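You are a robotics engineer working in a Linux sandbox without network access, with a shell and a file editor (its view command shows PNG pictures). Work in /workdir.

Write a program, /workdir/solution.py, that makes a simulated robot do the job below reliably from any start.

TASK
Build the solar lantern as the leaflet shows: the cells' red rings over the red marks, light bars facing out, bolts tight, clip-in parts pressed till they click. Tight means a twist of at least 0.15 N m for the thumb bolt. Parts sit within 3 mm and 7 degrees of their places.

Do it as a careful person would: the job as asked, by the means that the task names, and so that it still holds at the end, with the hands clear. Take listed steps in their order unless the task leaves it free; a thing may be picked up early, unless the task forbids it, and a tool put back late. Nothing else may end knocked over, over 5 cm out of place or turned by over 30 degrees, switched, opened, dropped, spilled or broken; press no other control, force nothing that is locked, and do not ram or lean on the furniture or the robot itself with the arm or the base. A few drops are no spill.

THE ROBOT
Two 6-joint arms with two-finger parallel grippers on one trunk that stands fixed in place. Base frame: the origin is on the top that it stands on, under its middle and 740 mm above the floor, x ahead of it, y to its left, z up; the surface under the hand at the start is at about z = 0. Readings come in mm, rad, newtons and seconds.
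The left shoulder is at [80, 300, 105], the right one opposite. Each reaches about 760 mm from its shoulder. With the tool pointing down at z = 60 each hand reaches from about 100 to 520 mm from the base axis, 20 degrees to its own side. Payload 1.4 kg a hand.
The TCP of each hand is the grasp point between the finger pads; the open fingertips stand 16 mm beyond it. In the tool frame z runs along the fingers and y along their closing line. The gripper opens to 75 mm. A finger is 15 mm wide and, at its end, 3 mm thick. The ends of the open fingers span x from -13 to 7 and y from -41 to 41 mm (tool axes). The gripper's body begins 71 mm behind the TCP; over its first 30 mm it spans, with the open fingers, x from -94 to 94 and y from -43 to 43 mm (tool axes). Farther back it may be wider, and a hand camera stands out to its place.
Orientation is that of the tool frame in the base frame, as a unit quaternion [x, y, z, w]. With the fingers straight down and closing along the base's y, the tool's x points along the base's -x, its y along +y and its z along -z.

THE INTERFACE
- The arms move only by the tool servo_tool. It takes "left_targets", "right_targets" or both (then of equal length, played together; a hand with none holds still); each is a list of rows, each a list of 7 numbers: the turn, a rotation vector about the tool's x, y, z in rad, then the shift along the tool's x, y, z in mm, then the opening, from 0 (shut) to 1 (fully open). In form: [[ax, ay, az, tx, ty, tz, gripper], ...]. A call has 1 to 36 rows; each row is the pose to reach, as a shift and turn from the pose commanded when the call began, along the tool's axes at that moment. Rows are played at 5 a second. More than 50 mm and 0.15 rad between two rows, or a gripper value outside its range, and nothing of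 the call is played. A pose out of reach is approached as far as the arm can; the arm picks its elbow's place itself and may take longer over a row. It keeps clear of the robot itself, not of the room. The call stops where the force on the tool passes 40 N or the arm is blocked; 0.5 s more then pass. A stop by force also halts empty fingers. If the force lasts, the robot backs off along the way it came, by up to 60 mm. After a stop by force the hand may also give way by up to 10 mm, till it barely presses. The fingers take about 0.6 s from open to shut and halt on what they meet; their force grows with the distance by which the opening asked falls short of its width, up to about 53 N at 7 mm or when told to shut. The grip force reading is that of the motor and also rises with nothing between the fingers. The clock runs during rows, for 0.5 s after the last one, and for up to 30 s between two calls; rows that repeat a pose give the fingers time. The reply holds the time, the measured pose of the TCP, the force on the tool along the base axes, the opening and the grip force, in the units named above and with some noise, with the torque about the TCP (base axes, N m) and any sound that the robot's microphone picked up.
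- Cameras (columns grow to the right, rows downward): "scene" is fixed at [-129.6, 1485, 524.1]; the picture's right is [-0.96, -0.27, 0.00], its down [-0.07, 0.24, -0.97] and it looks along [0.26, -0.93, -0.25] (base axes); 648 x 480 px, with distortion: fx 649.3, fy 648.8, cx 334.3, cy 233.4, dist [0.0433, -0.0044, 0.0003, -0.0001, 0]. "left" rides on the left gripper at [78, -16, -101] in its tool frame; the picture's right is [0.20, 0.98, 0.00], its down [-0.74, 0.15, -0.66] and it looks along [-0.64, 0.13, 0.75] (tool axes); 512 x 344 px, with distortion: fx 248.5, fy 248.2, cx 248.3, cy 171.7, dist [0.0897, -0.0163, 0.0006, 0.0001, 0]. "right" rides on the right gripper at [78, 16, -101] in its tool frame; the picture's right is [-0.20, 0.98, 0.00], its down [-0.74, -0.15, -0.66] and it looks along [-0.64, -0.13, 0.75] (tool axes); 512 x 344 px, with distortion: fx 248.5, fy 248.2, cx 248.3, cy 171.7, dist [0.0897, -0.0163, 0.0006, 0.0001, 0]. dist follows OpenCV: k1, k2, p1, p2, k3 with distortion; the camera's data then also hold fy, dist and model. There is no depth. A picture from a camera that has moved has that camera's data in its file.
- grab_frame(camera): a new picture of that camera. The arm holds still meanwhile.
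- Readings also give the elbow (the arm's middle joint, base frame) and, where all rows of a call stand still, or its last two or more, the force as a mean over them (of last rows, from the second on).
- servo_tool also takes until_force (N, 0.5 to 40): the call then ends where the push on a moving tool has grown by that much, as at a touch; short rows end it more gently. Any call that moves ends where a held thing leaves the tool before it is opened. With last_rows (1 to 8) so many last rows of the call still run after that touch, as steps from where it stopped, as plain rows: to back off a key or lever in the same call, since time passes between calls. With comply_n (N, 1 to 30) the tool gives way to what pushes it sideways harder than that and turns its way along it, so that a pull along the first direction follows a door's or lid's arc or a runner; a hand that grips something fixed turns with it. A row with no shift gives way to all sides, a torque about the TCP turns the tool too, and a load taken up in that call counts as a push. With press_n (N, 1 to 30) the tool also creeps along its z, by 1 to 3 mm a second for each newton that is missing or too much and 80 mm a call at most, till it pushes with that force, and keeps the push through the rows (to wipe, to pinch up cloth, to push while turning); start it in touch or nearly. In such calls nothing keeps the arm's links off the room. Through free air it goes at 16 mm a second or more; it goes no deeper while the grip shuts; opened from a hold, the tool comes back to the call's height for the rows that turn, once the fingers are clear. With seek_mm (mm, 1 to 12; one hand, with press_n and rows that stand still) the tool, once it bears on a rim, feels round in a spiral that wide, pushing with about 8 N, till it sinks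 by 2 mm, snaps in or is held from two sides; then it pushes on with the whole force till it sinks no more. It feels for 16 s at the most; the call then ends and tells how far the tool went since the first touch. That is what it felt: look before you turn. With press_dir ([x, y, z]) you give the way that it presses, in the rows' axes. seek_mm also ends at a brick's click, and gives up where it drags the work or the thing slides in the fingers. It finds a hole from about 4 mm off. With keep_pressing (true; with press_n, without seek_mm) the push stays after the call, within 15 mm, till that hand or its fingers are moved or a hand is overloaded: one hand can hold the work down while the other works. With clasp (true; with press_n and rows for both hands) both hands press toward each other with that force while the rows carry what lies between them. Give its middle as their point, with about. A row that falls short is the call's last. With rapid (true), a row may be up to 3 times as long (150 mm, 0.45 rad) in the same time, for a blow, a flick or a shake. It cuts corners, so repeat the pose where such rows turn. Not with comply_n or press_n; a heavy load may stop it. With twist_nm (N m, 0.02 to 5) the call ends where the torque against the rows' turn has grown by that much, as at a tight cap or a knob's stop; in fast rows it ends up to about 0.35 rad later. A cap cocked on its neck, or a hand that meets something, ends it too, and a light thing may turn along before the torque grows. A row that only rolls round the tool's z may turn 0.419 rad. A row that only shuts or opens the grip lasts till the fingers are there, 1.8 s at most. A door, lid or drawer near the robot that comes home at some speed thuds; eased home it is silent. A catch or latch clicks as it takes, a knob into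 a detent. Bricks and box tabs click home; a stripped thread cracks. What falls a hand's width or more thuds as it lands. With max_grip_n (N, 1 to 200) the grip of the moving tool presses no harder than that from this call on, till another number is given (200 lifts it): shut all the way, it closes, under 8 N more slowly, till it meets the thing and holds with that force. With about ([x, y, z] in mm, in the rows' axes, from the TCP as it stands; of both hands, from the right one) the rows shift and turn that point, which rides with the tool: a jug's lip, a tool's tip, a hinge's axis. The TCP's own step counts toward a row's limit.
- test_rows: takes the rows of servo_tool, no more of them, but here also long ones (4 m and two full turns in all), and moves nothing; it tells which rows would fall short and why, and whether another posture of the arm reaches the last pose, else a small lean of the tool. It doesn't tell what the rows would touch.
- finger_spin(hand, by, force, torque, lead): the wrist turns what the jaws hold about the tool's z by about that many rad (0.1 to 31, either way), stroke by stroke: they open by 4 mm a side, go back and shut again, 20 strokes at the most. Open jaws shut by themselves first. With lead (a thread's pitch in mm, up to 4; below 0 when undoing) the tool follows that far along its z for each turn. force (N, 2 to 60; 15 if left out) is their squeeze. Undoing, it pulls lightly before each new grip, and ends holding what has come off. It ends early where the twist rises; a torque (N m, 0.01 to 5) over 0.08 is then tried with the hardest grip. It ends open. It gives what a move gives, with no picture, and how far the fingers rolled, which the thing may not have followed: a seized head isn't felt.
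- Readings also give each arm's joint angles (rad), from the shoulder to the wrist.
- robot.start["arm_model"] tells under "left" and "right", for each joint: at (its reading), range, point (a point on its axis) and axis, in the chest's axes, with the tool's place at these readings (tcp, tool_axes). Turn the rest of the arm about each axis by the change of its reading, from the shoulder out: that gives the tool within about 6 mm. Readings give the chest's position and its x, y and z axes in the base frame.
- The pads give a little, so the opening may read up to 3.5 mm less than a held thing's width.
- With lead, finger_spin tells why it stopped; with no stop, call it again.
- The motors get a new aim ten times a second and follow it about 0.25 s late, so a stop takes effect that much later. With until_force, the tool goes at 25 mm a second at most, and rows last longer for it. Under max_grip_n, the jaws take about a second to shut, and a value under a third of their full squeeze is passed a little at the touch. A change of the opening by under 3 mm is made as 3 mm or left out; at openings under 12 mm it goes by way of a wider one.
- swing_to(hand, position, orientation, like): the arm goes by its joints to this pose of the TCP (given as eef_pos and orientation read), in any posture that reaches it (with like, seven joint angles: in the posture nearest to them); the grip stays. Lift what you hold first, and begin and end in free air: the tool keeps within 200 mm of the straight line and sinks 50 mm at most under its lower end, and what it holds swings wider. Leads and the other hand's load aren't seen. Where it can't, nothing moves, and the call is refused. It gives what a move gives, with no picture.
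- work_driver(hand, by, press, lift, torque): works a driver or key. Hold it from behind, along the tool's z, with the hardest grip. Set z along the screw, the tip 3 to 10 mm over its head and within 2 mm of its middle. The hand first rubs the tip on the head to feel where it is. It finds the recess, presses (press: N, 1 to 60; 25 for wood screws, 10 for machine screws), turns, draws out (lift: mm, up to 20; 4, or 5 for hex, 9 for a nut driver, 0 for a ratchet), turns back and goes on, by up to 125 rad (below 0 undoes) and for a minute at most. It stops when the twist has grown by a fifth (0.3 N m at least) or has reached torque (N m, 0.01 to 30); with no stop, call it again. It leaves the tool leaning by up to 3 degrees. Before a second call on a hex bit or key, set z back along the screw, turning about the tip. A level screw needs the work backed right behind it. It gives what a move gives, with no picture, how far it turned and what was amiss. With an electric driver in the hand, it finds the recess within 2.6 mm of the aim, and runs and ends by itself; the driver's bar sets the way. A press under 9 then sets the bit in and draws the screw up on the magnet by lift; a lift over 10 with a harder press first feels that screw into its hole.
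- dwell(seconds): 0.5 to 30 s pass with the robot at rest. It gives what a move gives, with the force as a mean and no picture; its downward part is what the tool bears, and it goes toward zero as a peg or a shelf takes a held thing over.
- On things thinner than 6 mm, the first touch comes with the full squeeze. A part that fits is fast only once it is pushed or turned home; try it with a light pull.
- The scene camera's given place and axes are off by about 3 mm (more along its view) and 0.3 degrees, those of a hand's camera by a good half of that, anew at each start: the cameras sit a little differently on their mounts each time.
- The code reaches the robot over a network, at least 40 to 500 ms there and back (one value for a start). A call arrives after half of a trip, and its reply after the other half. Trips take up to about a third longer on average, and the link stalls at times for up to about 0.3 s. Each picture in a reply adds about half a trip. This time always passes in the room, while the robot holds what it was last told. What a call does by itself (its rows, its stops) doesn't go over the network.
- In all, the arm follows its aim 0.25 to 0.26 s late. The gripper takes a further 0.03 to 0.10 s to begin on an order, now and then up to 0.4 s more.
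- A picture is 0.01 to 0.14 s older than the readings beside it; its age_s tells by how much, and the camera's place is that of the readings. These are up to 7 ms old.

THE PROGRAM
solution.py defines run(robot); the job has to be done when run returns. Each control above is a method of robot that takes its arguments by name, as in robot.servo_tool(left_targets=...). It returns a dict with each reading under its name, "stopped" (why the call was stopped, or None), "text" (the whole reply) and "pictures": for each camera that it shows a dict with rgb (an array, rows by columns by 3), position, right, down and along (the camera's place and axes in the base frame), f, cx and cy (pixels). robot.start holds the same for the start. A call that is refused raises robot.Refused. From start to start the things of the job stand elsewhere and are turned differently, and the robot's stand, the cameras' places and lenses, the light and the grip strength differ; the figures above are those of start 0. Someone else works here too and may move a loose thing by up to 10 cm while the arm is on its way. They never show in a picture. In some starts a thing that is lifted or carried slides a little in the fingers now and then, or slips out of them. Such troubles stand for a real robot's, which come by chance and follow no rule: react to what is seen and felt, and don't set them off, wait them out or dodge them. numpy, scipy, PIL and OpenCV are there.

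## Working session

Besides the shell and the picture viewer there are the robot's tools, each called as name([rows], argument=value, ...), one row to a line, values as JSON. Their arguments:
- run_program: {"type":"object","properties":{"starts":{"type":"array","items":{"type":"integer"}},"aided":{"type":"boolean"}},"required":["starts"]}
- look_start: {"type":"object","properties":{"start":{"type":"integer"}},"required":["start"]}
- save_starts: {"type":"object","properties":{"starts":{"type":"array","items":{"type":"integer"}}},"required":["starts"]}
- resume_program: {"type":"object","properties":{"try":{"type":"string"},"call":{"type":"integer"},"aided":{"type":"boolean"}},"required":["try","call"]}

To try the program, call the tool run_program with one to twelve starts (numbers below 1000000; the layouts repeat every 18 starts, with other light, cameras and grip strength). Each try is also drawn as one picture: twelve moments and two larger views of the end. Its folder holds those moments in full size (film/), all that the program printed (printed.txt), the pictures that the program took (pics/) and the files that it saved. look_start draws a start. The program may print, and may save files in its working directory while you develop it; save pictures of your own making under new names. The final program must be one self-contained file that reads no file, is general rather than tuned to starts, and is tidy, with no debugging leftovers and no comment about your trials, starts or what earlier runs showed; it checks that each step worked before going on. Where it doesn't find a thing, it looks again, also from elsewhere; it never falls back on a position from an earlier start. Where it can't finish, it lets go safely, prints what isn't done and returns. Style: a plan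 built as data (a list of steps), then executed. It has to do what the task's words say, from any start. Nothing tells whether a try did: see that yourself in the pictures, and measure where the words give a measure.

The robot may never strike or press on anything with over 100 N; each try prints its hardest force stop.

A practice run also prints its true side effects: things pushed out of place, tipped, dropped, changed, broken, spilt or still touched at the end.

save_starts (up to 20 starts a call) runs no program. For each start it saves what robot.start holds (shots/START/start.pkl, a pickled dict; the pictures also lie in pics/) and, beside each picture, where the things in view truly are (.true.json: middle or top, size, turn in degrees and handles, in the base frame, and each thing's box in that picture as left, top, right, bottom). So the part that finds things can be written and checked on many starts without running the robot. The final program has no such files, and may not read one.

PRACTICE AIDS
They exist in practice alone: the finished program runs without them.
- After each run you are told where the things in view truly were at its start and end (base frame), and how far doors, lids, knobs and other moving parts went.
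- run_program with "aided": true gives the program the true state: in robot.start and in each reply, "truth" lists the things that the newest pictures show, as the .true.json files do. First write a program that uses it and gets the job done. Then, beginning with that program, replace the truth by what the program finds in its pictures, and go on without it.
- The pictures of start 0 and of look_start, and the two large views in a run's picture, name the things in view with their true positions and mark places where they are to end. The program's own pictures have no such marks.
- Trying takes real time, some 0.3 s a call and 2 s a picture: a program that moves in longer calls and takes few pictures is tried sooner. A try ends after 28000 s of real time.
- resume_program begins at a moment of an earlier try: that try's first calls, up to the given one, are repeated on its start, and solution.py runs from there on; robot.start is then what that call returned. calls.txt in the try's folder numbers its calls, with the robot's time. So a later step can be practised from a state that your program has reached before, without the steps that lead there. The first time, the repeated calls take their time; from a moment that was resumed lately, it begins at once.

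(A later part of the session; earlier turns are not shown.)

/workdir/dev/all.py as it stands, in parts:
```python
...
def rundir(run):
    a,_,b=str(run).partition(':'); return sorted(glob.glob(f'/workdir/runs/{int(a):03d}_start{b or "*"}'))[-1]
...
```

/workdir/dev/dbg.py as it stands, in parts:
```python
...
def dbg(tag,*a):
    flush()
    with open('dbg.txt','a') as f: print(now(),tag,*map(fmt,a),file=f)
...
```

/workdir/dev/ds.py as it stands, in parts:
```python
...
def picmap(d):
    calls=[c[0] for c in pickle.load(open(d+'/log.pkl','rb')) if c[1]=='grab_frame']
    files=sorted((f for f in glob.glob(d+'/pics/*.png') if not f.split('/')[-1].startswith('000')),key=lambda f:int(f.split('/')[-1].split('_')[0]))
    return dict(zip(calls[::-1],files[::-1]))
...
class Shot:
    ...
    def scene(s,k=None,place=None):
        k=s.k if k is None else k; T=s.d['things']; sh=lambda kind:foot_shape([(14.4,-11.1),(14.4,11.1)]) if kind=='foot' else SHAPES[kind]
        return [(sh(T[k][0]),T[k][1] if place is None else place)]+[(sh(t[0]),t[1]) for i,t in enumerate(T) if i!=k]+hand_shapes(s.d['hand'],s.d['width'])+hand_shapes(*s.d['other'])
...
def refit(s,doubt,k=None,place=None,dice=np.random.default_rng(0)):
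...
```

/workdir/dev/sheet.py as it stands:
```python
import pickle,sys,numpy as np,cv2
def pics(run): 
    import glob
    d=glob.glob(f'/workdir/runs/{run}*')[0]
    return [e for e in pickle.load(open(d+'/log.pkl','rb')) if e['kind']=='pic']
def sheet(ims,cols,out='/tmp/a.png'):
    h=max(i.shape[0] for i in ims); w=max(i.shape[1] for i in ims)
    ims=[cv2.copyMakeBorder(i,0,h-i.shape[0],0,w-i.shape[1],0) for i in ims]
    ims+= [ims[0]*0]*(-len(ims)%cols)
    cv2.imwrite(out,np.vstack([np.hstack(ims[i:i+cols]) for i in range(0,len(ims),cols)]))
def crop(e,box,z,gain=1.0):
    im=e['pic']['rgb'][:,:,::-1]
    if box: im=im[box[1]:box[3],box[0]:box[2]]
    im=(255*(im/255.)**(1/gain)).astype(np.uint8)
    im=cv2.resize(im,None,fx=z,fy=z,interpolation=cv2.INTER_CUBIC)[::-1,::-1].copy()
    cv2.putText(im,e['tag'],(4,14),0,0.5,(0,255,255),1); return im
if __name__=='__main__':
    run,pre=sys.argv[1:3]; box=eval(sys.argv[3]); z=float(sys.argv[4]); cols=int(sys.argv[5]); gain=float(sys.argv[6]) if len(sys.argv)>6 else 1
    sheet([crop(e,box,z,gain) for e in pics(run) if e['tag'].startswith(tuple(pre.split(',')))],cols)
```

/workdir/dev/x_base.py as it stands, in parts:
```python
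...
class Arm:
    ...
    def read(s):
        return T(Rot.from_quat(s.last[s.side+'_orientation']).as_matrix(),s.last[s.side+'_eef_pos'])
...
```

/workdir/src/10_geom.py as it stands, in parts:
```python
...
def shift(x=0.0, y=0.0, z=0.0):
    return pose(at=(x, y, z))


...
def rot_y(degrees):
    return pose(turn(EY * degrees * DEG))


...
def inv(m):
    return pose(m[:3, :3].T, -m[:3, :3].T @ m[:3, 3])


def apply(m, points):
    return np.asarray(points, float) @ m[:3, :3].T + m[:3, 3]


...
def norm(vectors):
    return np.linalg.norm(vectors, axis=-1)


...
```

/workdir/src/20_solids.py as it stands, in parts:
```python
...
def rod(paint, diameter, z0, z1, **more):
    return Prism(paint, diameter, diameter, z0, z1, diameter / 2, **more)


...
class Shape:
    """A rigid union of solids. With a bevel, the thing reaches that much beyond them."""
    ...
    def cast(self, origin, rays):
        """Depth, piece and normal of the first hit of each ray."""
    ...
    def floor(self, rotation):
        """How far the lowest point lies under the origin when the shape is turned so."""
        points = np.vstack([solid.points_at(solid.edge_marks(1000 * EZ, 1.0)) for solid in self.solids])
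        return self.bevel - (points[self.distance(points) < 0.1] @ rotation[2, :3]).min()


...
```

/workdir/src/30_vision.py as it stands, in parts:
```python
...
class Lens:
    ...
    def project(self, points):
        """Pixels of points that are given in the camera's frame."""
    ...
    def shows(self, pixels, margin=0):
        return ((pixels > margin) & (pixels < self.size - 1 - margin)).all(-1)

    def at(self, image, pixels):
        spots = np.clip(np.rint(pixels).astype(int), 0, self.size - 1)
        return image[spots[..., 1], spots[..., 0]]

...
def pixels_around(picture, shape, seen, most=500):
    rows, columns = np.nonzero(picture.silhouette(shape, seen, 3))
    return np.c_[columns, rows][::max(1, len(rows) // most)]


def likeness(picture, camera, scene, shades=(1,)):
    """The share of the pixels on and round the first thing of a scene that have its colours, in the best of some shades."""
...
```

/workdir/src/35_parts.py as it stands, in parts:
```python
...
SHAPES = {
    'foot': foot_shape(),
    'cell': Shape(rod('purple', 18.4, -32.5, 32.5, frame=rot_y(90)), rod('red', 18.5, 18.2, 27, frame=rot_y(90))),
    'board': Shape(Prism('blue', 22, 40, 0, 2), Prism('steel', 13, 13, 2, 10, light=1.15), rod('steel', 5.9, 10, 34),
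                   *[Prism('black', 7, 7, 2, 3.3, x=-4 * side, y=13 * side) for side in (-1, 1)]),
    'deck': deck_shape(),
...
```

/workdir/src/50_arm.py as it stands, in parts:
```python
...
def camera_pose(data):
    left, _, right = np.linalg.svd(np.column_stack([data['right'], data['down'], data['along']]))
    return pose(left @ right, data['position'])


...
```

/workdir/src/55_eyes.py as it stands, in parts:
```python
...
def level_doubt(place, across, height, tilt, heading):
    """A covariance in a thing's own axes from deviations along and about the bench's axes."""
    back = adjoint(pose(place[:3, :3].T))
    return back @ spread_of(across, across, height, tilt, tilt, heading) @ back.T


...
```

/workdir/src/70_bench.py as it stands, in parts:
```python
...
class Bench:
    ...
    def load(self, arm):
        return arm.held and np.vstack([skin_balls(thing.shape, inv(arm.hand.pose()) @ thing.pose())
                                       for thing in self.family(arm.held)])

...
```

```bash
cd /workdir; cat dev/all.py | head -50; cat > /tmp/st1.py <<'EOF'
exec(open('/workdir/dev/ds.py').read())
import re
out=[]
for d in sorted(glob.glob('/workdir/runs/0[23]*_start*')):
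    if not os.path.exists(d+'/dbg.txt') or not os.path.exists(d+'/log.pkl'): continue
    L=open(d+'/dbg.txt').read().split('\n')
    for i,l in enumerate(L):
        if ' take stopper' in l:
            for m in L[i+1:i+4]:
                if ' see ' in m and 'stopper' in m:
                    n=int(m.split()[0]); f=glob.glob(f'{d}/ov/{n:04d}_*.pkl')
                    if f: out.append(f[0]); print(d[-11:],m)
                    break
pickle.dump(out,open('/tmp/stoppers.pkl','wb')); print(len(out))
EOF
python3 /tmp/st1.py | tail -120 | cut -c1-110
```

```text
import os; os.environ['OMP_NUM_THREADS']=os.environ['OPENBLAS_NUM_THREADS']='1'
import glob,pickle,sys,time,json
for f in sorted(glob.glob('/workdir/src/*.py')): exec(compile(open(f).read(),f,'exec'))
cv2.setNumThreads(1)
np.set_printoptions(precision=2,suppress=True,linewidth=170)
sys.path.insert(0,'/workdir/dev')
from sheet import sheet
def getlog(pat): return pickle.load(open(sorted(glob.glob(f'/workdir/runs/{pat}/log.pkl'))[-1],'rb'))
def survey_log(s): return getlog(f'00[89]_start{s}' if s<14 else f'010_start{s}')
def truths(log):
    T={}
    for n,k,r in log:
        for x in r.get('truth') or []: T[(x['name'],tuple(x['centre']))]=x
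    return list(T.values())
def overlay(view,things,z=2,box=None,gain=1.3,tag='',only=None):
    pic=view.picture; cam=view.camera(); P=[]
    for t in things:
        if t.known and (only is None or t in only) and view.share_in_sight(t.shape,t.pose())>0:
            P.append(Outline(pic,cam,view.scene(t,things),2.0).pixels)
    P=np.vstack(P) if P else np.zeros((0,2))
    if box is None: box=(0,0,512,290) if only is None or not len(P) else np.r_[np.maximum(P.min(0)-15,0),np.minimum(P.max(0)+15,pic.size)].astype(int)
    if z>50: z=min(z/(box[2]-box[0]),0.75*z/(box[3]-box[1]))
    im=(255*(pic.rgb[box[1]:box[3],box[0]:box[2],::-1]/255)**(1/gain)).astype(np.uint8)
    im=cv2.resize(im,None,fx=z,fy=z,interpolation=cv2.INTER_CUBIC)
    for p in P:
        q=(p-box[:2]+0.5)*z-0.5
        cv2.circle(im,tuple(int(v) for v in np.rint(q*16)),9,(255,0,255),-1,cv2.LINE_AA,4)
    im=im[::-1,::-1].copy(); cv2.putText(im,tag,(4,14),0,0.5,(0,255,255),1); return im
class Stub: pass
def rundir(run):
    a,_,b=str(run).partition(':'); return sorted(glob.glob(f'/workdir/runs/{int(a):03d}_start{b or "*"}'))[-1]
def replay_survey(s):
    log=survey_log(s); R=Stub(); R.start=log[0][2]; B=Belief(); A={k:Arm(R,B,[],k) for k in('left','right')}; views=[]; A['left'].other,A['right'].other=A['right'],A['left']
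    for n,k,r in log[1:]:
        if n=='grab_frame': views.append(View(A[k['camera']],r['pictures'][k['camera']]))
        else: [a.take_reading(r) for a in A.values()]
    return log,B,A,views
def compare(view,things,t,size=200,tag=''):
    "real crop beside rendered crop"
    pic=view.picture; cam=view.camera(); P=pic.project(apply(inv(cam)@t.pose(),t.shape.skin)); c=(P.min(0)+P.max(0))/2; h=(P.max(0)-P.min(0)).max()/2+6
    g=np.linspace(h,-h,size); px=np.stack(np.meshgrid(g,g),-1)+c
    real=lookup(pic.rgb,px,cv2.INTER_CUBIC); col=trace(view.scene(t,things),cam[:3,3],pic.rays(px)@cam[:3,:3].T)[1].reshape(size,size,3)
    im=np.clip(np.vstack([real,col])[...,::-1],0,255).astype(np.uint8).copy(); cv2.putText(im,tag,(2,12),0,0.45,(0,255,255),1); return im
def draw_map(C,things,tag='',z=3):
    C.distance(np.zeros((1,3))); h=C.heights
    im=np.zeros(h.shape+(3,),np.uint8); im[C.bare]=(80,80,20); im[h>0]=cv2.applyColorMap(np.clip(h,0,255).astype(np.uint8),cv2.COLORMAP_AUTUMN)[h>0]; im[h>160]=(200,200,200)
    im=cv2.resize(im,None,fx=z,fy=z,interpolation=cv2.INTER_NEAREST)
    for t in things:
        if t.known:
            for p in apply(t.pose(),t.shape.skin):
026_start17 195 see r stopper 0.73 [1.5 1.  0.2 -0.9 0.6 0.1]
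026_start17 214 see l stopper 0.56
026_start17 228 see r stopper 0.78
026_start17 247 see l stopper 0.52 [0.1 1.8 0.4 -0.6 -0.2 0. ]
026_start17 264 see r stopper 0.83
026_start17 283 see l stopper 0.56
026_start17 299 see r stopper 0.72
/026_start9 238 see l stopper 0.59 [-0.1 2.2 1.1 0.1 -0.2 -0. ]
/026_start9 251 see r stopper 0.84
027_start21 167 see l stopper 0.62 [-1. -2.3 -1.2 0.5 0. -0.1]
027_start21 181 see r stopper 0.78 [1.2 -0. -0.5 -0.2 1.1 0.6]
027_start22 179 see l stopper 0.79 [0.1 -3.6 0.8 0.4 -0. -0. ]
027_start22 193 see r stopper 0.82 [-1.1 -0.7 0.4 0. -0.1 0.2]
027_start23 184 see l stopper 0.65 [-0.9 -1. -1.7 1.1 0.1 -0. ]
027_start23 200 see l stopper 0.64 [-1.4 -2.2 0.1 -0. -0.  0.4]
027_start24 175 see l stopper 0.60 [0.1 3.2 0.9 -0.4 -0.1 0.1]
027_start24 190 see r stopper 0.83 [-1.  0.4 0.9 -0.  0.1 -0.1]
027_start26 180 see l stopper 0.58 [-0.6 -0.7 0.6 0.3 -0.1 -0. ]
027_start26 194 see r stopper 0.88 [-1.2 0.2 0.7 -0.2 -0.1 -0. ]
027_start26 212 see l stopper 0.67 [-1.3 0.3 2.1 -0.4 -0.3 -0.1]
027_start26 226 see r stopper 0.86 [0.6 1.5 -0.5 -0.5 0.4 0.2]
027_start27 201 see l stopper 0.69 [0.8 0.7 0.1 0.9 -0.1 -0. ]
027_start27 219 see l stopper 0.51 [0.6 -0.8 0.1 -1. -0.1 -0. ]
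027_start27 238 see l stopper 0.74 [0.4 -0.9 0. -0. -0. -0.1]
027_start29 166 see l stopper 0.69 [-0.3 2.1 0.3 0.2 -0.  0. ]
027_start29 181 see r stopper 0.87 [-1.1 1.6 1.3 -0.7 -0.3 -0. ]
027_start32 200 see l stopper 0.51 [-0.5 1.7 0.4 0.1 -0.2 0.1]
027_start32 215 see r stopper 0.90
027_start35 203 see l stopper 0.62 [-1.7 0.6 3.3 -1.1 -0.3 -0. ]
027_start35 217 see r stopper 0.91 [0.3 -0.9 -2.2 -0.1 0.3 -0.6]
028_start18 161 see l stopper 0.00
028_start18 186 see r stopper 0.75 [-0.3 -1.5 -1.1 0.4 0.1 0. ]
028_start18 198 see l stopper 0.87 [-1.4 -0.2 0.1 0.  0. -0.1]
028_start18 219 see l stopper 0.79 [0. -2.6 1.6 -0.3 0.1 -0. ]
028_start18 233 see r stopper 0.84 [2.4 0.8 1.9 0.1 0.3 0.1]
028_start18 252 see l stopper 0.77
028_start18 267 see r stopper 0.75 [1.5 -1.2 -0.9 1.  0.2 0.3]
028_start18 286 see l stopper 0.70
028_start18 302 see r stopper 0.92 [0.3 1.4 -0.2 -0.1 -0.2 0.6]
028_start19 223 see l stopper 0.79 [-0.1 -0.7 1.3 -0.2 -0. -0. ]
028_start19 237 see r stopper 0.82 [0.7 -1. -1.3 -0. -0.  0.8]
028_start19 268 see r stopper 0.73 [-2.8 -2.  0.7 0.  0.1 -0. ]
028_start25 200 see l stopper 0.00
028_start25 206 see l stopper 0.51 [0.1 -1. -0. -0.3 -0.  0.1]
028_start25 219 see r stopper 0.81 [-2.4 0.6 0.3 -0.7 -0.1 -0.7]
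028_start31 199 see l stopper 0.78 [0.1 -0.4 1.4 0.1 -0.1 -0. ]
028_start31 216 see l stopper 0.76 [-0.8 -0.6 -2.2 0.2 0.1 -0.1]
028_start31 233 see l stopper 0.80 [-1.6 -1.5 -0.5 0.  0. -0.3]
029_start20 204 see r stopper 0.55 [-0.2 2.4 -1.7 0.2 -0.  0.1]
029_start20 219 see l stopper 0.84 [0.4 -1.9 1.2 0.4 0.2 -0.2]
029_start23 202 see l stopper 0.65 [-0.9 0.6 -0.2 1.1 0.1 0.1]
029_start23 221 see r stopper 0.80 [-1.8 -3.6 -0.1 0.  0.  0.1]
029_start26 222 see l stopper 0.59 [-1.  0.7 1.1 -0.6 -0.1 -0. ]
029_start26 235 see r stopper 0.92 [0.  2.5 -0.5 -0.5 0.4 0.4]
029_start27 184 see l stopper 0.73 [0.9 0.5 0.6 0.3 -0.1 -0. ]
029_start27 201 see l stopper 0.71
029_start27 220 see l stopper 0.74 [-0.1 2.3 -0.4 0.  0. -0.8]
029_start28 164 see l stopper 0.52 [0.1 -0.3 1.3 1.8 -0.1 0.1]
029_start28 181 see l stopper 0.74 [-0.6 0.3 -0.7 0.7 0.  0. ]
029_start28 199 see l stopper 0.78 [-1.6 2.3 -0.9 0.1 0.1 0.2]
029_start28 221 see l stopper 0.75
029_start30 182 see l stopper 0.54 [0.1 1.5 0.5 -0.2 -0.1 -0.1]
029_start30 203 see r stopper 0.74 [1.3 -1.1 -0.7 -0.1 -0. -0.5]
029_start33 209 see l stopper 0.66 [-0.9 -0.4 -0.9 -0.  0. -0.1]
029_start33 227 see l stopper 0.76 [-0.3 1.3 -0.8 -0.  0. -1.2]
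029_start34 194 see l stopper 0.72 [0.4 0.6 -0.7 0.3 -0.1 0. ]
029_start34 214 see l stopper 0.78 [-0.7 -0.1 -1.3 0.1 0.1 0. ]
029_start34 231 see l stopper 0.76 [-1.5 0.5 -0.4 0. -0.  0.2]
030_start36 179 see l stopper 0.82 [-0.1 -1.3 -0.7 0.1 0.1 -0. ]
030_start36 198 see l stopper 0.81 [-0.7 0.7 1. -0.1 0.  0. ]
030_start36 216 see l stopper 0.80 [1. -0.8 -0.1 -0. -0.1 -0.5]
030_start37 171 see l stopper 0.74
030_start37 190 see l stopper 0.80 [-0.3 1.9 0.6 0.4 0.  0. ]
030_start37 208 see l stopper 0.77 [0.6 0.6 -0.7 0.  0.  0.2]
030_start39 180 see l stopper 0.73 [-0.2 0.9 0.  0.5 -0.1 -0.1]
030_start39 198 see l stopper 0.52 [-0.6 0.5 -1.5 -1.  0.1 -0.1]
030_start39 215 see l stopper 0.78 [-1.9 1.3 -0.5 0.  0. -2.5]
030_start40 204 see l stopper 0.82 [0.1 -1.2 -0.4 0.4 0.  0. ]
030_start40 223 see l stopper 0.81 [-0.4 0.7 0.7 0.7 0.  0. ]
030_start40 241 see l stopper 0.82 [-1.  1.1 -0.8 0.  0.  1.5]
030_start42 177 see r stopper 0.65
030_start42 197 see r stopper 0.65 [-0.4 -1.2 1.5 0. -0.1 -0. ]
030_start42 217 see l stopper 0.82
030_start47 177 see l stopper 0.63 [0.5 -0.1 1.4 -0.6 0.1 0. ]
030_start47 193 see l stopper 0.60 [-0.3 1.  0.7 -0.7 0. -0.1]
030_start47 210 see l stopper 0.78 [-1.3 -0.3 -0.  0. -0. -0.3]
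030_start50 177 see r stopper 0.72 [0.4 0.4 1.5 0.4 -0.1 0. ]
030_start50 196 see r stopper 0.61 [-0.4 -0.1 -2.2 0.6 0.1 -0. ]
030_start50 213 see r stopper 0.77
030_start53 190 see r stopper 0.87 [-0. -0.9 -0.1 -0.6 0.1 0. ]
030_start53 206 see r stopper 0.49
030_start53 223 see r stopper 0.86 [0.8 1.1 -0.2 -0. -0.  1.5]
035_start38 177 see l stopper 0.70 [-0.3 -0.6 -2.1 0.2 0.1 -0. ]
035_start38 193 see l stopper 0.47 [-0.4 1. -0. -0.3 0. -0. ]
035_start38 211 see l stopper 0.79 [-0.9 0.4 0.  0.  0. -0.3]
035_start41 180 see l stopper 0.73 [-1.3 -1.6 -1.3 1.4 0.1 -0. ]
035_start41 198 see l stopper 0.80 [-0.7 1.  0.3 0. -0. -0.1]
035_start43 193 see l stopper 0.79 [-0.5 0.4 -0.8 -1.2 0.2 0. ]
035_start43 209 see l stopper 0.63 [-0.5 -0.3 -0.9 -0.1 0. -0. ]
035_start43 228 see r stopper 0.73 [-2. -1.8 1. -0.  0.1 -0.1]
035_start44 219 see l stopper 0.60 [-1. -1.4 0.9 -0.1 -0.1 0. ]
035_start44 234 see r stopper 0.86 [-2.2 0.9 0.9 -0.4 -0.1 0.4]
035_start45 203 see l stopper 0.51 [1.5 -2.2 -1.8 4.1 -0.3 0.1]
035_start45 221 see l stopper 0.45 [-0.5 -0.2 -1.1 -0.8 0.  0. ]
035_start45 239 see l stopper 0.73 [-3.2 1.3 -0.9 -0. -0.  0.5]
035_start45 264 see l stopper 0.73 [-1.1 0.5 -0.6 0. -0.  0.1]
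035_start45 354 see l stopper 0.56 [1.1 0.7 -0.9 -0.  0. -0.2]
035_start45 384 see l stopper 0.53 [-1.2 -0.8 -0.6 0. -0.  0.1]
035_start45 408 see l stopper 0.69 [-2.2 1. -0.9 -0. -0.  0.9]
035_start45 496 see l stopper 0.56 [2.  1. -1.  0.  0.  0.2]
035_start45 583 see l stopper 0.75
035_start46 180 see l stopper 0.58 [-0.4 -1.1 1.3 0.4 -0.1 0. ]
035_start46 212 see l stopper 0.80 [-0.5 0.6 -0.6 0.6 0.  0. ]
035_start46 229 see l stopper 0.81 [-1.6 -1.3 -0.3 0. -0. -0.6]
035_start48 163 see l stopper 0.57 [0.8 0.7 1.  0. -0.1 -0. ]
035_start48 180 see l stopper 0.82 [-0.1 -1.5 -0.5 -0. -0.  1.1]
035_start49 215 see l stopper 0.68 [0.2 -0.1 1.1 -0.1 -0.1 -0. ]
035_start49 231 see l stopper 0.78 [-0.8 -0.4 -1.6 0.1 0.1 0. ]
035_start49 248 see l stopper 0.77 [-0.9 1.1 -0.3 0.1 -0. -1.9]
198
```

```bash
cd /workdir; cat > /tmp/st2.py <<'EOF'
exec(open('/workdir/dev/ds.py').read())
F=pickle.load(open('/tmp/stoppers.pkl','rb'))
def resid(s,sc,pixels):
    pic,cam=s.picture,s.cam; shape,place=sc[0]
    spots=pixels[:,None]+np.array([(0,0),(1.2,0),(-0.6,1.0),(-0.6,-1.0)])
    rays=pic.rays(spots)@cam[:3,:3].T
    d,piece,normal=shape.cast(apply(inv(place),cam[:3,3]),rays@place[:3,:3])
    hit=np.isfinite(d)[:,None]
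    B=np.c_[np.maximum(normal,0),np.maximum(-normal,0),~hit].reshape(len(pixels),4,-1).mean(1)
    y=pic.at(pic.rgb,pixels)[:,:1]
    c=np.linalg.lstsq(B,y,rcond=None)[0]
    return np.sqrt(((B@c-y)**2).mean())
res=[]
for f in F[int(sys.argv[1])::2]:
    try: s=Shot(f)
    except Exception as e: continue
    if s.kind!='stopper': continue
    shape=SHAPES['stopper']; P=s.d['last']; mid=apply(P,shape.middle)
    pixels=pixels_around(s.picture,Shape(rod('dark',24,-3,17)),inv(s.cam)@shift(mid[0],mid[1],0),3000)
    pixels=pixels[~s.picture.at(s.picture.hidden,pixels)]
    row=[]
    for roll in (0,90,180,270):
        Q=P@rot_y(roll); Q[:3,3]=0; Q[2,3]=shape.floor(Q)+ (P[2,3]-shape.floor(P)); Q[:2,3]=mid[:2]-(Q[:3,:3]@shape.middle)[:2]
        doubt=level_doubt(Q,3,0.7,1.0,4)
        fit,lk,m=refit(s,doubt,place=Q)
        if fit is None: row.append((0,99)); continue
        sc=s.scene(place=fit.place)
        row.append((np.sqrt(fit.edges*likeness(s.picture,s.cam,sc)),resid(s,sc,pixels)))
    row=np.array(row); res.append((f,row))
    flag=('S' if row[:,0].argmax() else ' ')+('R' if row[:,1].argmin() else ' ')
    print(f[14:26],f[-13:-4],np.round(P[2,:3]),row[:,0],np.round(row[:,1],1),flag, '%.2f %.2f'%(row[0,0]-row[1:,0].max(),row[1:,1].min()/row[0,1]),flush=True)
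EOF
(python3 /tmp/st2.py 0 > /tmp/o0.txt &  python3 /tmp/st2.py 1 > /tmp/o1.txt; wait); cat /tmp/o0.txt /tmp/o1.txt | sort > /tmp/o.txt; wc -l /tmp/o.txt; grep "\] S\|\]  R" /tmp/o.txt; echo; awk '{print $NF}' /tmp/o.txt | sort -n | head -40 | tr '\n' ' '; echo;  awk '{print $(NF-1)}' /tmp/o.txt | sort -n | head -40 | tr '\n' ' '
```

```text
84 /tmp/o.txt
023_start2/o /0200_l_0 [0. 0. 1.] [0.64 0.61 0.34 0.43] [15.5  9.3 24.9 27.8]  R 0.03 0.60
023_start8/o /0249_r_0 [0. 0. 1.] [0.66 0.73 0.61 0.54] [46.6 47.6 46.7 46.6] SR -0.07 1.00
023_start8/o /0260_l_0 [0. 0. 1.] [0.35 0.36 0.12 0.19] [15.1 14.8 15.3 15.1] SR -0.00 0.98
024_start16/ /0197_l_0 [-1. -0.  0.] [0. 0. 0. 0.] [6.6 6.7 6.5 6.5] SR -0.00 0.98
024_start16/ /0202_r_0 [-1.  0.  0.] [0.67 0.32 0.53 0.68] [10.7 33.1 17.3 13.3] S  -0.01 1.24
024_start9/o /0184_l_0 [-1. -0.  0.] [0.75 0.38 0.59 0.76] [13.1 34.1 32.5 19.2] S  -0.00 1.47
026_start13/ /0219_l_0 [-1.  0.  0.] [0.5  0.4  0.52 0.53] [16.3 17.9 16.8 16.5] S  -0.03 1.02
026_start14/ /0211_l_0 [-1.  0.  0.] [0.6  0.3  0.62 0.59] [ 9.4 20.8 11.2 13. ] S  -0.02 1.19
026_start16/ /0183_l_0 [-1. -0.  0.] [0.61 0.37 0.67 0.59] [11.7 24.  13.4 15.4] S  -0.06 1.14
026_start17/ /0181_l_0 [-1.  0.  0.] [0.56 0.31 0.58 0.56] [12.8 24.5 16.9 17.3] S  -0.03 1.31
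026_start17/ /0214_l_0 [-1. -0.  0.] [0.54 0.31 0.61 0.55] [11.9 21.3 12.7 13.8] S  -0.07 1.07
026_start17/ /0247_l_0 [-1.  0.  0.] [0.5  0.24 0.64 0.56] [15.  23.9 14.  15.6] SR -0.13 0.93
026_start17/ /0283_l_0 [-1. -0.  0.] [0.55 0.32 0.57 0.56] [11.2 21.3 13.2 14.3] S  -0.02 1.19
026_start9/o /0238_l_0 [-1. -0.  0.] [0.6  0.38 0.63 0.6 ] [14.3 27.6 18.3 19.4] S  -0.03 1.28
027_start24/ /0175_l_0 [-1.  0.  0.] [0.59 0.39 0.63 0.58] [12.1 21.1 13.4 15.2] S  -0.04 1.11

0.60 0.93 0.98 0.98 1.00 1.02 1.04 1.07 1.09 1.11 1.12 1.14 1.18 1.18 1.19 1.19 1.21 1.22 1.22 1.24 1.26 1.28 1.28 1.31 1.31 1.32 1.33 1.35 1.35 1.40 1.43 1.43 1.45 1.45 1.46 1.46 1.46 1.47 1.47 1.47 
-0.13 -0.07 -0.07 -0.06 -0.04 -0.03 -0.03 -0.03 -0.02 -0.02 -0.01 -0.00 -0.00 -0.00 0.01 0.02 0.02 0.03 0.05 0.08 0.09 0.10 0.11 0.11 0.11 0.11 0.12 0.12 0.12 0.12 0.13 0.13 0.13 0.13 0.13 0.13 0.13 0.14 0.14 0.14 Traceback (most recent call last):
  File "/tmp/st2.py", line 28, in <module>
    row.append((np.sqrt(fit.edges*likeness(s.picture,s.cam,sc)),resid(s,sc,pixels)))
                                                                ~~~~~^^^^^^^^^^^^^
  File "/tmp/st2.py", line 6, in resid
    rays=pic.rays(spots)@cam[:3,:3].T
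         ~~~~~~~~^^^^^^^
  File "/workdir/src/30_vision.py", line 36, in rays
    flat = cv2.undistortPoints(np.asarray(pixels, float).reshape(-1, 1, 2), matrix, self.dist)[:, 0]
           ~~~~~~~~~~~~~~~~~~~^^^^^^^^^^^^^^^^^^^^^^^^^^^^^^^^^^^^^^^^^^^^^^^^^^^^^^^^^^^^^^^^
cv2.error: OpenCV(4.12.0) /io/opencv/modules/calib3d/src/undistort.dispatch.cpp:347: error: (-215:Assertion failed) CV_IS_MAT(_src) && CV_IS_MAT(_dst) && (_src->rows == 1 || _src->cols == 1) && (_dst->rows == 1 || _dst->cols == 1) && _src->cols + _src->rows - 1 == _dst->rows + _dst->cols - 1 && (CV_MAT_TYPE(_src->type) == CV_32FC2 || CV_MAT_TYPE(_src->type) == CV_64FC2) && (CV_MAT_TYPE(_dst->type) == CV_32FC2 || CV_MAT_TYPE(_dst->type) == CV_64FC2) in function 'cvUndistortPointsInternal'

Traceback (most recent call last):
  File "/tmp/st2.py", line 28, in <module>
    row.append((np.sqrt(fit.edges*likeness(s.picture,s.cam,sc)),resid(s,sc,pixels)))
                                                                ~~~~~^^^^^^^^^^^^^
  File "/tmp/st2.py", line 6, in resid
    rays=pic.rays(spots)@cam[:3,:3].T
         ~~~~~~~~^^^^^^^
  File "/workdir/src/30_vision.py", line 36, in rays
    flat = cv2.undistortPoints(np.asarray(pixels, float).reshape(-1, 1, 2), matrix, self.dist)[:, 0]
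           ~~~~~~~~~~~~~~~~~~~^^^^^^^^^^^^^^^^^^^^^^^^^^^^^^^^^^^^^^^^^^^^^^^^^^^^^^^^^^^^^^^^
cv2.error: OpenCV(4.12.0) /io/opencv/modules/calib3d/src/undistort.dispatch.cpp:347: error: (-215:Assertion failed) CV_IS_MAT(_src) && CV_IS_MAT(_dst) && (_src->rows == 1 || _src->cols == 1) && (_dst->rows == 1 || _dst->cols == 1) && _src->cols + _src->rows - 1 == _dst->rows + _dst->cols - 1 && (CV_MAT_TYPE(_src->type) == CV_32FC2 || CV_MAT_TYPE(_src->type) == CV_64FC2) && (CV_MAT_TYPE(_dst->type) == CV_32FC2 || CV_MAT_TYPE(_dst->type) == CV_64FC2) in function 'cvUndistortPointsInternal'
```

```bash
cd /workdir; sed -i 's/^    row=\[\]$/    row=[]\n    if len(pixels)<20: continue/' /tmp/st2.py; (python3 /tmp/st2.py 0 > /tmp/o0.txt &  python3 /tmp/st2.py 1 > /tmp/o1.txt; wait); cat /tmp/o0.txt /tmp/o1.txt | sort > /tmp/o.txt; wc -l /tmp/o.txt; grep "\] S\|\]  R" /tmp/o.txt | tail -n +16; echo; awk '{print $NF}' /tmp/o.txt | sort -n | head -60 | tr '\n' ' '; echo; grep 035_start45 /tmp/o.txt
```

```text
187 /tmp/o.txt
026_start17/ /0283_l_0 [-1. -0.  0.] [0.55 0.32 0.57 0.56] [11.2 21.3 13.2 14.3] S  -0.02 1.19
026_start17/ /0299_r_0 [-1.  0.  0.] [0.47 0.51 0.2  0.44] [2.1 2.1 2.1 2.1] S  -0.04 1.00
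026_start9/o /0238_l_0 [-1. -0.  0.] [0.6  0.38 0.63 0.6 ] [14.3 27.6 18.3 19.4] S  -0.03 1.28
027_start24/ /0175_l_0 [-1.  0.  0.] [0.59 0.39 0.63 0.58] [12.1 21.1 13.4 15.2] S  -0.04 1.11
027_start24/ /0190_r_0 [-1.  1.  1.] [0.6  0.62 0.5  0.62] [3.2 3.2 3.2 3.2] S  -0.02 1.00
027_start32/ /0200_l_0 [-1.  0.  0.] [0.51 0.29 0.6  0.53] [11.3 19.1 12.2 13.5] S  -0.10 1.07
027_start35/ /0203_l_0 [-1. -0.  0.] [0.63 0.34 0.66 0.59] [13.6 27.4 18.4 18.9] S  -0.03 1.36
027_start35/ /0217_r_0 [-1.  0.  0.] [0.42 0.41 0.5  0.42] [5.3 5.3 5.3 5.3] S  -0.08 1.00
028_start18/ /0161_l_0 [-1.  0. -0.] [0. 0. 0. 0.] [7.1 7.3 7.2 6.9]  R 0.00 0.98
029_start34/ /0194_l_0 [-1.  0.  0.] [0.72 0.37 0.58 0.73] [11.5 42.5 20.1 15.7] S  -0.01 1.37
035_start45/ /0203_l_0 [-1.  0.  0.] [0.52 0.35 0.63 0.58] [25.9 27.9 10.7 15.3] SR -0.11 0.41
035_start45/ /0221_l_0 [-1.  0.  0.] [0.44 0.37 0.55 0.43] [35.2 34.  16.7 34.4] SR -0.11 0.48
035_start45/ /0239_l_0 [0. 0. 1.] [0.74 0.47 0.67 0.58] [ 9.9 22.3  9.8 19.3]  R 0.07 1.00
035_start45/ /0264_l_0 [ 0. -0.  1.] [0.73 0.56 0.69 0.51] [ 8.6 14.2  8.3 16.9]  R 0.04 0.96
035_start45/ /0354_l_0 [-0. -0.  1.] [0.56 0.43 0.53 0.45] [ 9.9 15.3  9.2 13.5]  R 0.03 0.92
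035_start45/ /0384_l_0 [0. 0. 1.] [0.54 0.44 0.53 0.39] [10.5 14.2  9.6 15.4]  R 0.01 0.92
035_start45/ /0408_l_0 [ 0. -0.  1.] [0.68 0.52 0.63 0.5 ] [ 8.  14.1  7.9 15. ]  R 0.06 0.99
035_start45/ /0496_l_0 [-0.  0.  1.] [0.56 0.39 0.55 0.45] [10.  15.7  8.8 13.9]  R 0.01 0.87
035_start45/ /0583_l_0 [-0.  0.  1.] [0.75 0.52 0.69 0.55] [ 9.3 16.7  9.1 15.5]  R 0.06 0.98

0.41 0.48 0.60 0.87 0.92 0.92 0.93 0.96 0.98 0.98 0.98 0.98 0.99 1.00 1.00 1.00 1.00 1.00 1.00 1.00 1.00 1.00 1.00 1.00 1.00 1.00 1.00 1.00 1.00 1.00 1.00 1.00 1.01 1.02 1.04 1.06 1.07 1.07 1.09 1.11 1.12 1.14 1.14 1.18 1.18 1.19 1.19 1.20 1.21 1.21 1.22 1.22 1.24 1.26 1.27 1.28 1.28 1.29 1.31 1.31 
035_start45/ /0203_l_0 [-1.  0.  0.] [0.52 0.35 0.63 0.58] [25.9 27.9 10.7 15.3] SR -0.11 0.41
035_start45/ /0221_l_0 [-1.  0.  0.] [0.44 0.37 0.55 0.43] [35.2 34.  16.7 34.4] SR -0.11 0.48
035_start45/ /0239_l_0 [0. 0. 1.] [0.74 0.47 0.67 0.58] [ 9.9 22.3  9.8 19.3]  R 0.07 1.00
035_start45/ /0264_l_0 [ 0. -0.  1.] [0.73 0.56 0.69 0.51] [ 8.6 14.2  8.3 16.9]  R 0.04 0.96
035_start45/ /0354_l_0 [-0. -0.  1.] [0.56 0.43 0.53 0.45] [ 9.9 15.3  9.2 13.5]  R 0.03 0.92
035_start45/ /0384_l_0 [0. 0. 1.] [0.54 0.44 0.53 0.39] [10.5 14.2  9.6 15.4]  R 0.01 0.92
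035_start45/ /0408_l_0 [ 0. -0.  1.] [0.68 0.52 0.63 0.5 ] [ 8.  14.1  7.9 15. ]  R 0.06 0.99
035_start45/ /0496_l_0 [-0.  0.  1.] [0.56 0.39 0.55 0.45] [10.  15.7  8.8 13.9]  R 0.01 0.87
035_start45/ /0583_l_0 [-0.  0.  1.] [0.75 0.52 0.69 0.55] [ 9.3 16.7  9.1 15.5]  R 0.06 0.98
```

```bash
cd /workdir; sed -n 150,240p src/60_room.py; sed -n 395,425p runs/035_start49/dbg.txt | cut -c1-200
```

```text
                break
            chain = [1]
            while chain[0]:
                chain.insert(0, before[chain[0]])
            for a, b in zip(chain, chain[1:]):
                if (a, b) not in clear and not self.advance(nodes[a], nodes[b], margin)[1]:
                    costs[a, b] = costs[b, a] = np.inf
                    break
                clear.add((a, b))
            else:
                return list(nodes[chain])
        return None

    def explore(self, margin):
        """Grows a tree of routes from either end toward random postures till the two meet."""
        dice, cloud = np.random.default_rng(0), some_postures(self.arm.sign)
        trees = [[[end]] for end in self.ends]
        for count in range(260):
            root, chains = self.ends[count % 2], [None, None]
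            target = root + (dice.choice(cloud) - root) * dice.uniform(0.2, 1) * (dice.random(6) < 0.75)
            for side in (count % 2, 1 - count % 2):
                chain = min(trees[side], key=lambda chain: norm((chain[-1] - target) * SWEEP))
                target, arrived = self.advance(chain[-1], target, margin)
                chains[side] = chain + [target]
                trees[side].append(chains[side])
            if arrived:
                points = chains[0][1:] + chains[1][-2:0:-1]
                return self.through(points, margin) or [self.ends[0], *points, self.ends[1]]
        return None

    def find(self, thorough):
        apart = arms_apart(self.arm, self.ends, self.opening, self.load)
        if apart[1] < min(30, apart[0] - 1) and not self.arm.other.held:
            return None
        points, route = waypoints(self.arm, *self.ends), None
        for margin in (16.0, 9.0, 4.0):
            route = route or self.through(points, margin)
        for margin in (9.0, 4.0) if thorough else ():
            route = route or self.explore(margin)
        return route


@functools.cache
def some_postures(sign):
    """A fixed cloud of joint readings with the hand looking down or outward."""
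    swivel, radius, height, lean, side, roll = np.random.default_rng(0).uniform(
        (-110, 110, 50, -15, -35, -112), (110, 560, 400, 85, 35, 112), (90000, 6)).T
    tools = spin(2, swivel * DEG) @ spin(1, -lean * DEG) @ spin(0, side * DEG) @ spin(2, roll * DEG) @ DOWN
    tools[:, :3, 3] = np.c_[radius * np.cos(swivel * DEG), radius * np.sin(swivel * DEG), height]
    joints = solve_joints(sign, tools)
    return joints[joint_room(joints) > 0.03]


def viewpoints(room, arm, points, span=190, pitch=40, unlike=(), facing=None):
    """Joint readings from which an arm's camera sees some points well, the best first.

    It should look down on them by about pitch degrees, and from another side than the cameras that are unlike.
    A flat part is best seen aslant, from the side that it is facing."""
    joints = some_postures(arm.sign)
    middle = points.mean(0)
    joints = joints[np.abs(wrap(arm.sign * joints[:, 0] / DEG - yaw_of(pose(np.outer(middle - arm.base[:3, 3], EX))))) < 70]
    cameras = arm.pose_at(joints) @ arm.camera.local
    ahead = (middle - cameras[:, None, :3, 3]) @ cameras[:, :3, :3]
    rows = np.flatnonzero((ahead[:, 0, 2] > 0.75 * norm(ahead[:, 0])) & (norm(ahead[:, 0]) < 2.4 * span))
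    joints, eyes = joints[rows], cameras[rows, :3, 3]
    ahead = (points - eyes[:, None]) @ cameras[rows, :3, :3]
    x, y = np.moveaxis(ahead[..., :2] / np.maximum(ahead[..., 2:], 1), -1, 0)
    shown = (np.abs(x) < 0.88) & (np.abs(y) < 0.6) & (np.abs(x) > 0.55 * (y + 0.24))
    toward = unit(eyes - middle)
    costs = (6 * (1 - shown.mean(1)) + 2 * (x ** 2 + y ** 2).mean(1) + 3 * np.abs(np.log(norm(eyes - middle) / span))
             + ((np.arcsin(toward[:, 2]) / DEG - pitch) / 22) ** 2 + norm((joints - arm.joints) * SWEEP) / 900)
    for eye in unlike:
        costs += 3 * (toward @ unit(eye - middle)) ** 4
    if facing is not None:
        costs += ((np.abs(toward @ facing) - 0.63) / 0.21) ** 2 - 0.8 * np.sign(toward @ facing)
    others = arm.other.balls(arm.other.joints, arm.other.width)
    rows = np.argsort(costs)[:750]
    for batch in np.array_split(rows, 3) if len(rows) > 3 else ():
        batch = batch[arms_apart(arm, joints[batch], arm.opening) > 60]
        batch = batch[room.arm_gaps(arm, joints[batch], arm.opening) > 17][:70]
        for k in batch:
            rays, ranges = unit(points - eyes[k]), norm(points - eyes[k])
            along = np.clip(rays @ (others[:, :3] - eyes[k]).T, 0, ranges[:, None])
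            hidden = (norm(eyes[k] + along[..., None] * rays[:, None] - others[:, :3]) < others[:, 3]).any(1)
            hidden |= trace(room.scene, eyes[k], rays)[0] < ranges - 12
            costs[k] += 9 * (hidden & shown[k]).mean()
        yield from joints[batch[np.argsort(costs[batch])][:3]]
775 poke 26
782 push 26 [-0.7 0.3 -0.5]
785 see r deck 0.73 [-1.2 -0.3 0.2 -0.1 -0. -0.2]; roof 0.75; panel 0.83
785 misfit [1.65 1.16]  no truth
787 see l foot 0.53 [1.  0.4 0.1 0. -0. -0.2]; deck 0.77; roof 0.73; panel 0.87 [0.5 0.4 2.6 0.4 -0.2 -0.3]
789 see r deck 0.62 [0.1 -0.9 0.5 0. -0.  0.5]; roof 0.57; panel 0.67 [0.1 1.7 -1.4 0.7 0.4 0.2]
789 misfit [2.08 1.38]  no truth
789 SETBACK the panel does not sit right
789 STATE before solar panel t=1666 cpu=382 mb=446
789 misfit [2.08 1.38]  no truth
789 take panel right c9.3 w44 | lean 6 x0 o62 c1.9 | lean 6 x3 o56 c2.8 no truth
791 see r panel 0.85
797 SETBACK the fingers did not get hold of the panel
797 STATE before solar panel t=1676 cpu=384 mb=446
797 LOCATE panel [233.3 -44.5 135.7] no truth
801 find panel True no truth [-0. 0. 1.]
804 find panel True no truth [0. 0. 1.]
804 misfit [0.27 0.32]  no truth
805 see l foot 0.52; deck 0.80; roof 0.69; panel 0.81 [-0.5 0.3 1. -0.6 0.2 -0.1]
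806 see r foot 0.46; deck 0.90; roof 0.80 [0.8 -0.1 0.7 0.  0.1 0.3]; panel 0.81
806 misfit [0.42 0.50]  no truth
806 poke 22
813 # heard: snap
814 push 22 [0.3 0.2 -1.6]
815 STATE before handle t=1701 cpu=390 mb=446
815 LOCATE handle None no truth
868 TROUBLE the handle is not to be found
870 STATE end t=1839 cpu=465 mb=446
```

```bash
cd /workdir; sed -n 1,22p runs/035_start49/dbg.txt | cut -c1-160; cat > /tmp/h1.py <<'EOF'
exec(open('/workdir/dev/ds.py').read())
pm=picmap(rundir('35:49')); P=np.array([20+5,440,7.]); ims=[]
for n,f in sorted(pm.items()):
    if n>95 and n<815: continue
    d=json.load(open(f[:-3]+'json')); d['rgb']=cv2.imread(f)[...,::-1]
    cam=np.eye(4); cam[:3,0]=d['right']; cam[:3,1]=d['down']; cam[:3,2]=d['along']; cam[:3,3]=d['position']
    L=Lens(d); a=apply(inv(cam),P); px=L.project(a)
    if a[2]>0.4*norm(a) and L.shows(px,-30):
        print(n,cam[:3,3],px,norm(a))
        im=cv2.imread(f); cv2.circle(im,tuple(int(v) for v in px),25,(255,0,255),1); im=im[::-1,::-1].copy(); cv2.putText(im,str(n),(4,14),0,0.5,(0,255,255),1); ims.append(im)
sheet(ims[:12],3)
EOF
python3 /tmp/h1.py
```

```text
34 find deck True true [376.0, 469.0, 20.0] yaw -92.0 tilt 0 (belief [372.1 473.  19.8] -91) on foot [-182.  79.4  20. ] 
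34 find foot True true [275.0, 298.0, 10.0] yaw -97.0 tilt 0 (belief [274. 307.1 10.3] -96) 
34 find roof True true [453.0, 442.0, 8.0] yaw -92.0 tilt 0 (belief [450.1 450.7  8. ] 89) on foot [-164.6 159.1  8. ] 
34 find tray True no truth 
34 find pillar rack True no truth 
34 find bar rack True no truth 
34 find handle False  
34 find disc True true [130.0, -29.0, 9.0] yaw -23.0 tilt 0 (belief [132.7 -26.2  8.5] -13) on foot [342.2 -104.1  9. ] 
34 find globe True true [171.0, 207.0, 37.0] yaw -83.0 tilt 0 (belief [172.5 208.6 37. ] -7) on foot [103. -92.1 37. ] 
34 find core True true [141.0, 108.0, 19.0] yaw -8.0 tilt 0 (belief [144.6 108.5 19. ] 82) on foot [204.9 -109.8  19. ] 
34 find stopper True no truth 
34 find knob True true [174.0, 357.0, 8.0] yaw 76.0 tilt 0 (belief [172.7 360.  7.5] -1) on foot [-46.3 -107.4  8. ] 
34 lead foot 0.00 False [[14.40 -11.10] [14.40 11.10]]
34 STATE before standing the foot t=226 cpu=55 mb=244
34 LOCATE handle None no truth
85 take foot left c3.9 w56 | lean 0 x0 o74 c1.0 | lean 0 x0 o68 c0.9 true [275.0, 298.0, 10.0] yaw -97.0 tilt 0 (belief [275.3 300.  10.3] -96)
87 see l foot 0.65 [1.  1.9 1.5 -0.1 -0.3 0.1]
93 see l foot 0.70
93 held w 55.7 true [274.0, 298.0, 28.0] yaw -96.0 tilt 1 (belief [272.9 299.5 28.6] -95)
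93 lay down left c3.9 w56 | lean 0 x0 o74 c1.0 | lean 0 x0 o68 c0.9 [234. -44.  20.5]
95 see l foot 0.80
101 see l foot 0.72 [0.4 -1.4 4.1 0.1 -0.1 0.1]
31 [ 209.1 -271.   280.8] [465.4 259.2] 783.8446302307993
33 [ 175.9 -414.3  296.7] [435.23 362.85] 914.5603515734011
36 [138.1 475.1 240. ] [316.62 102.1 ] 261.3659599725544
38 [287.4 331.8 230.8] [366.18 261.53] 361.43757943383696
42 [ 131.8 -457.3  252.7] [531.31 330.35] 936.4627294656937
60 [214.7 140.2 315.9] [517.22 358.08] 470.3818228792574
74 [ 12.  395.3 257.3] [207.41 109.61] 254.59883909722078
80 [ 182.  -492.8  208. ] [510.98 340.32] 966.9799424929604
87 [284.9 224.  147.7] [482.3  280.28] 366.04476413473185
93 [288.8 224.6 144.5] [478.62 281.82] 367.2594769074653
818 [138.2 474.1 240.2] [314.83 102.48] 261.47098679555364
820 [289.  332.7 230. ] [362.99 260.28] 361.8733348947337
856 [169.2 538.8 285.1] [365.85 157.25] 328.48262500345226
```

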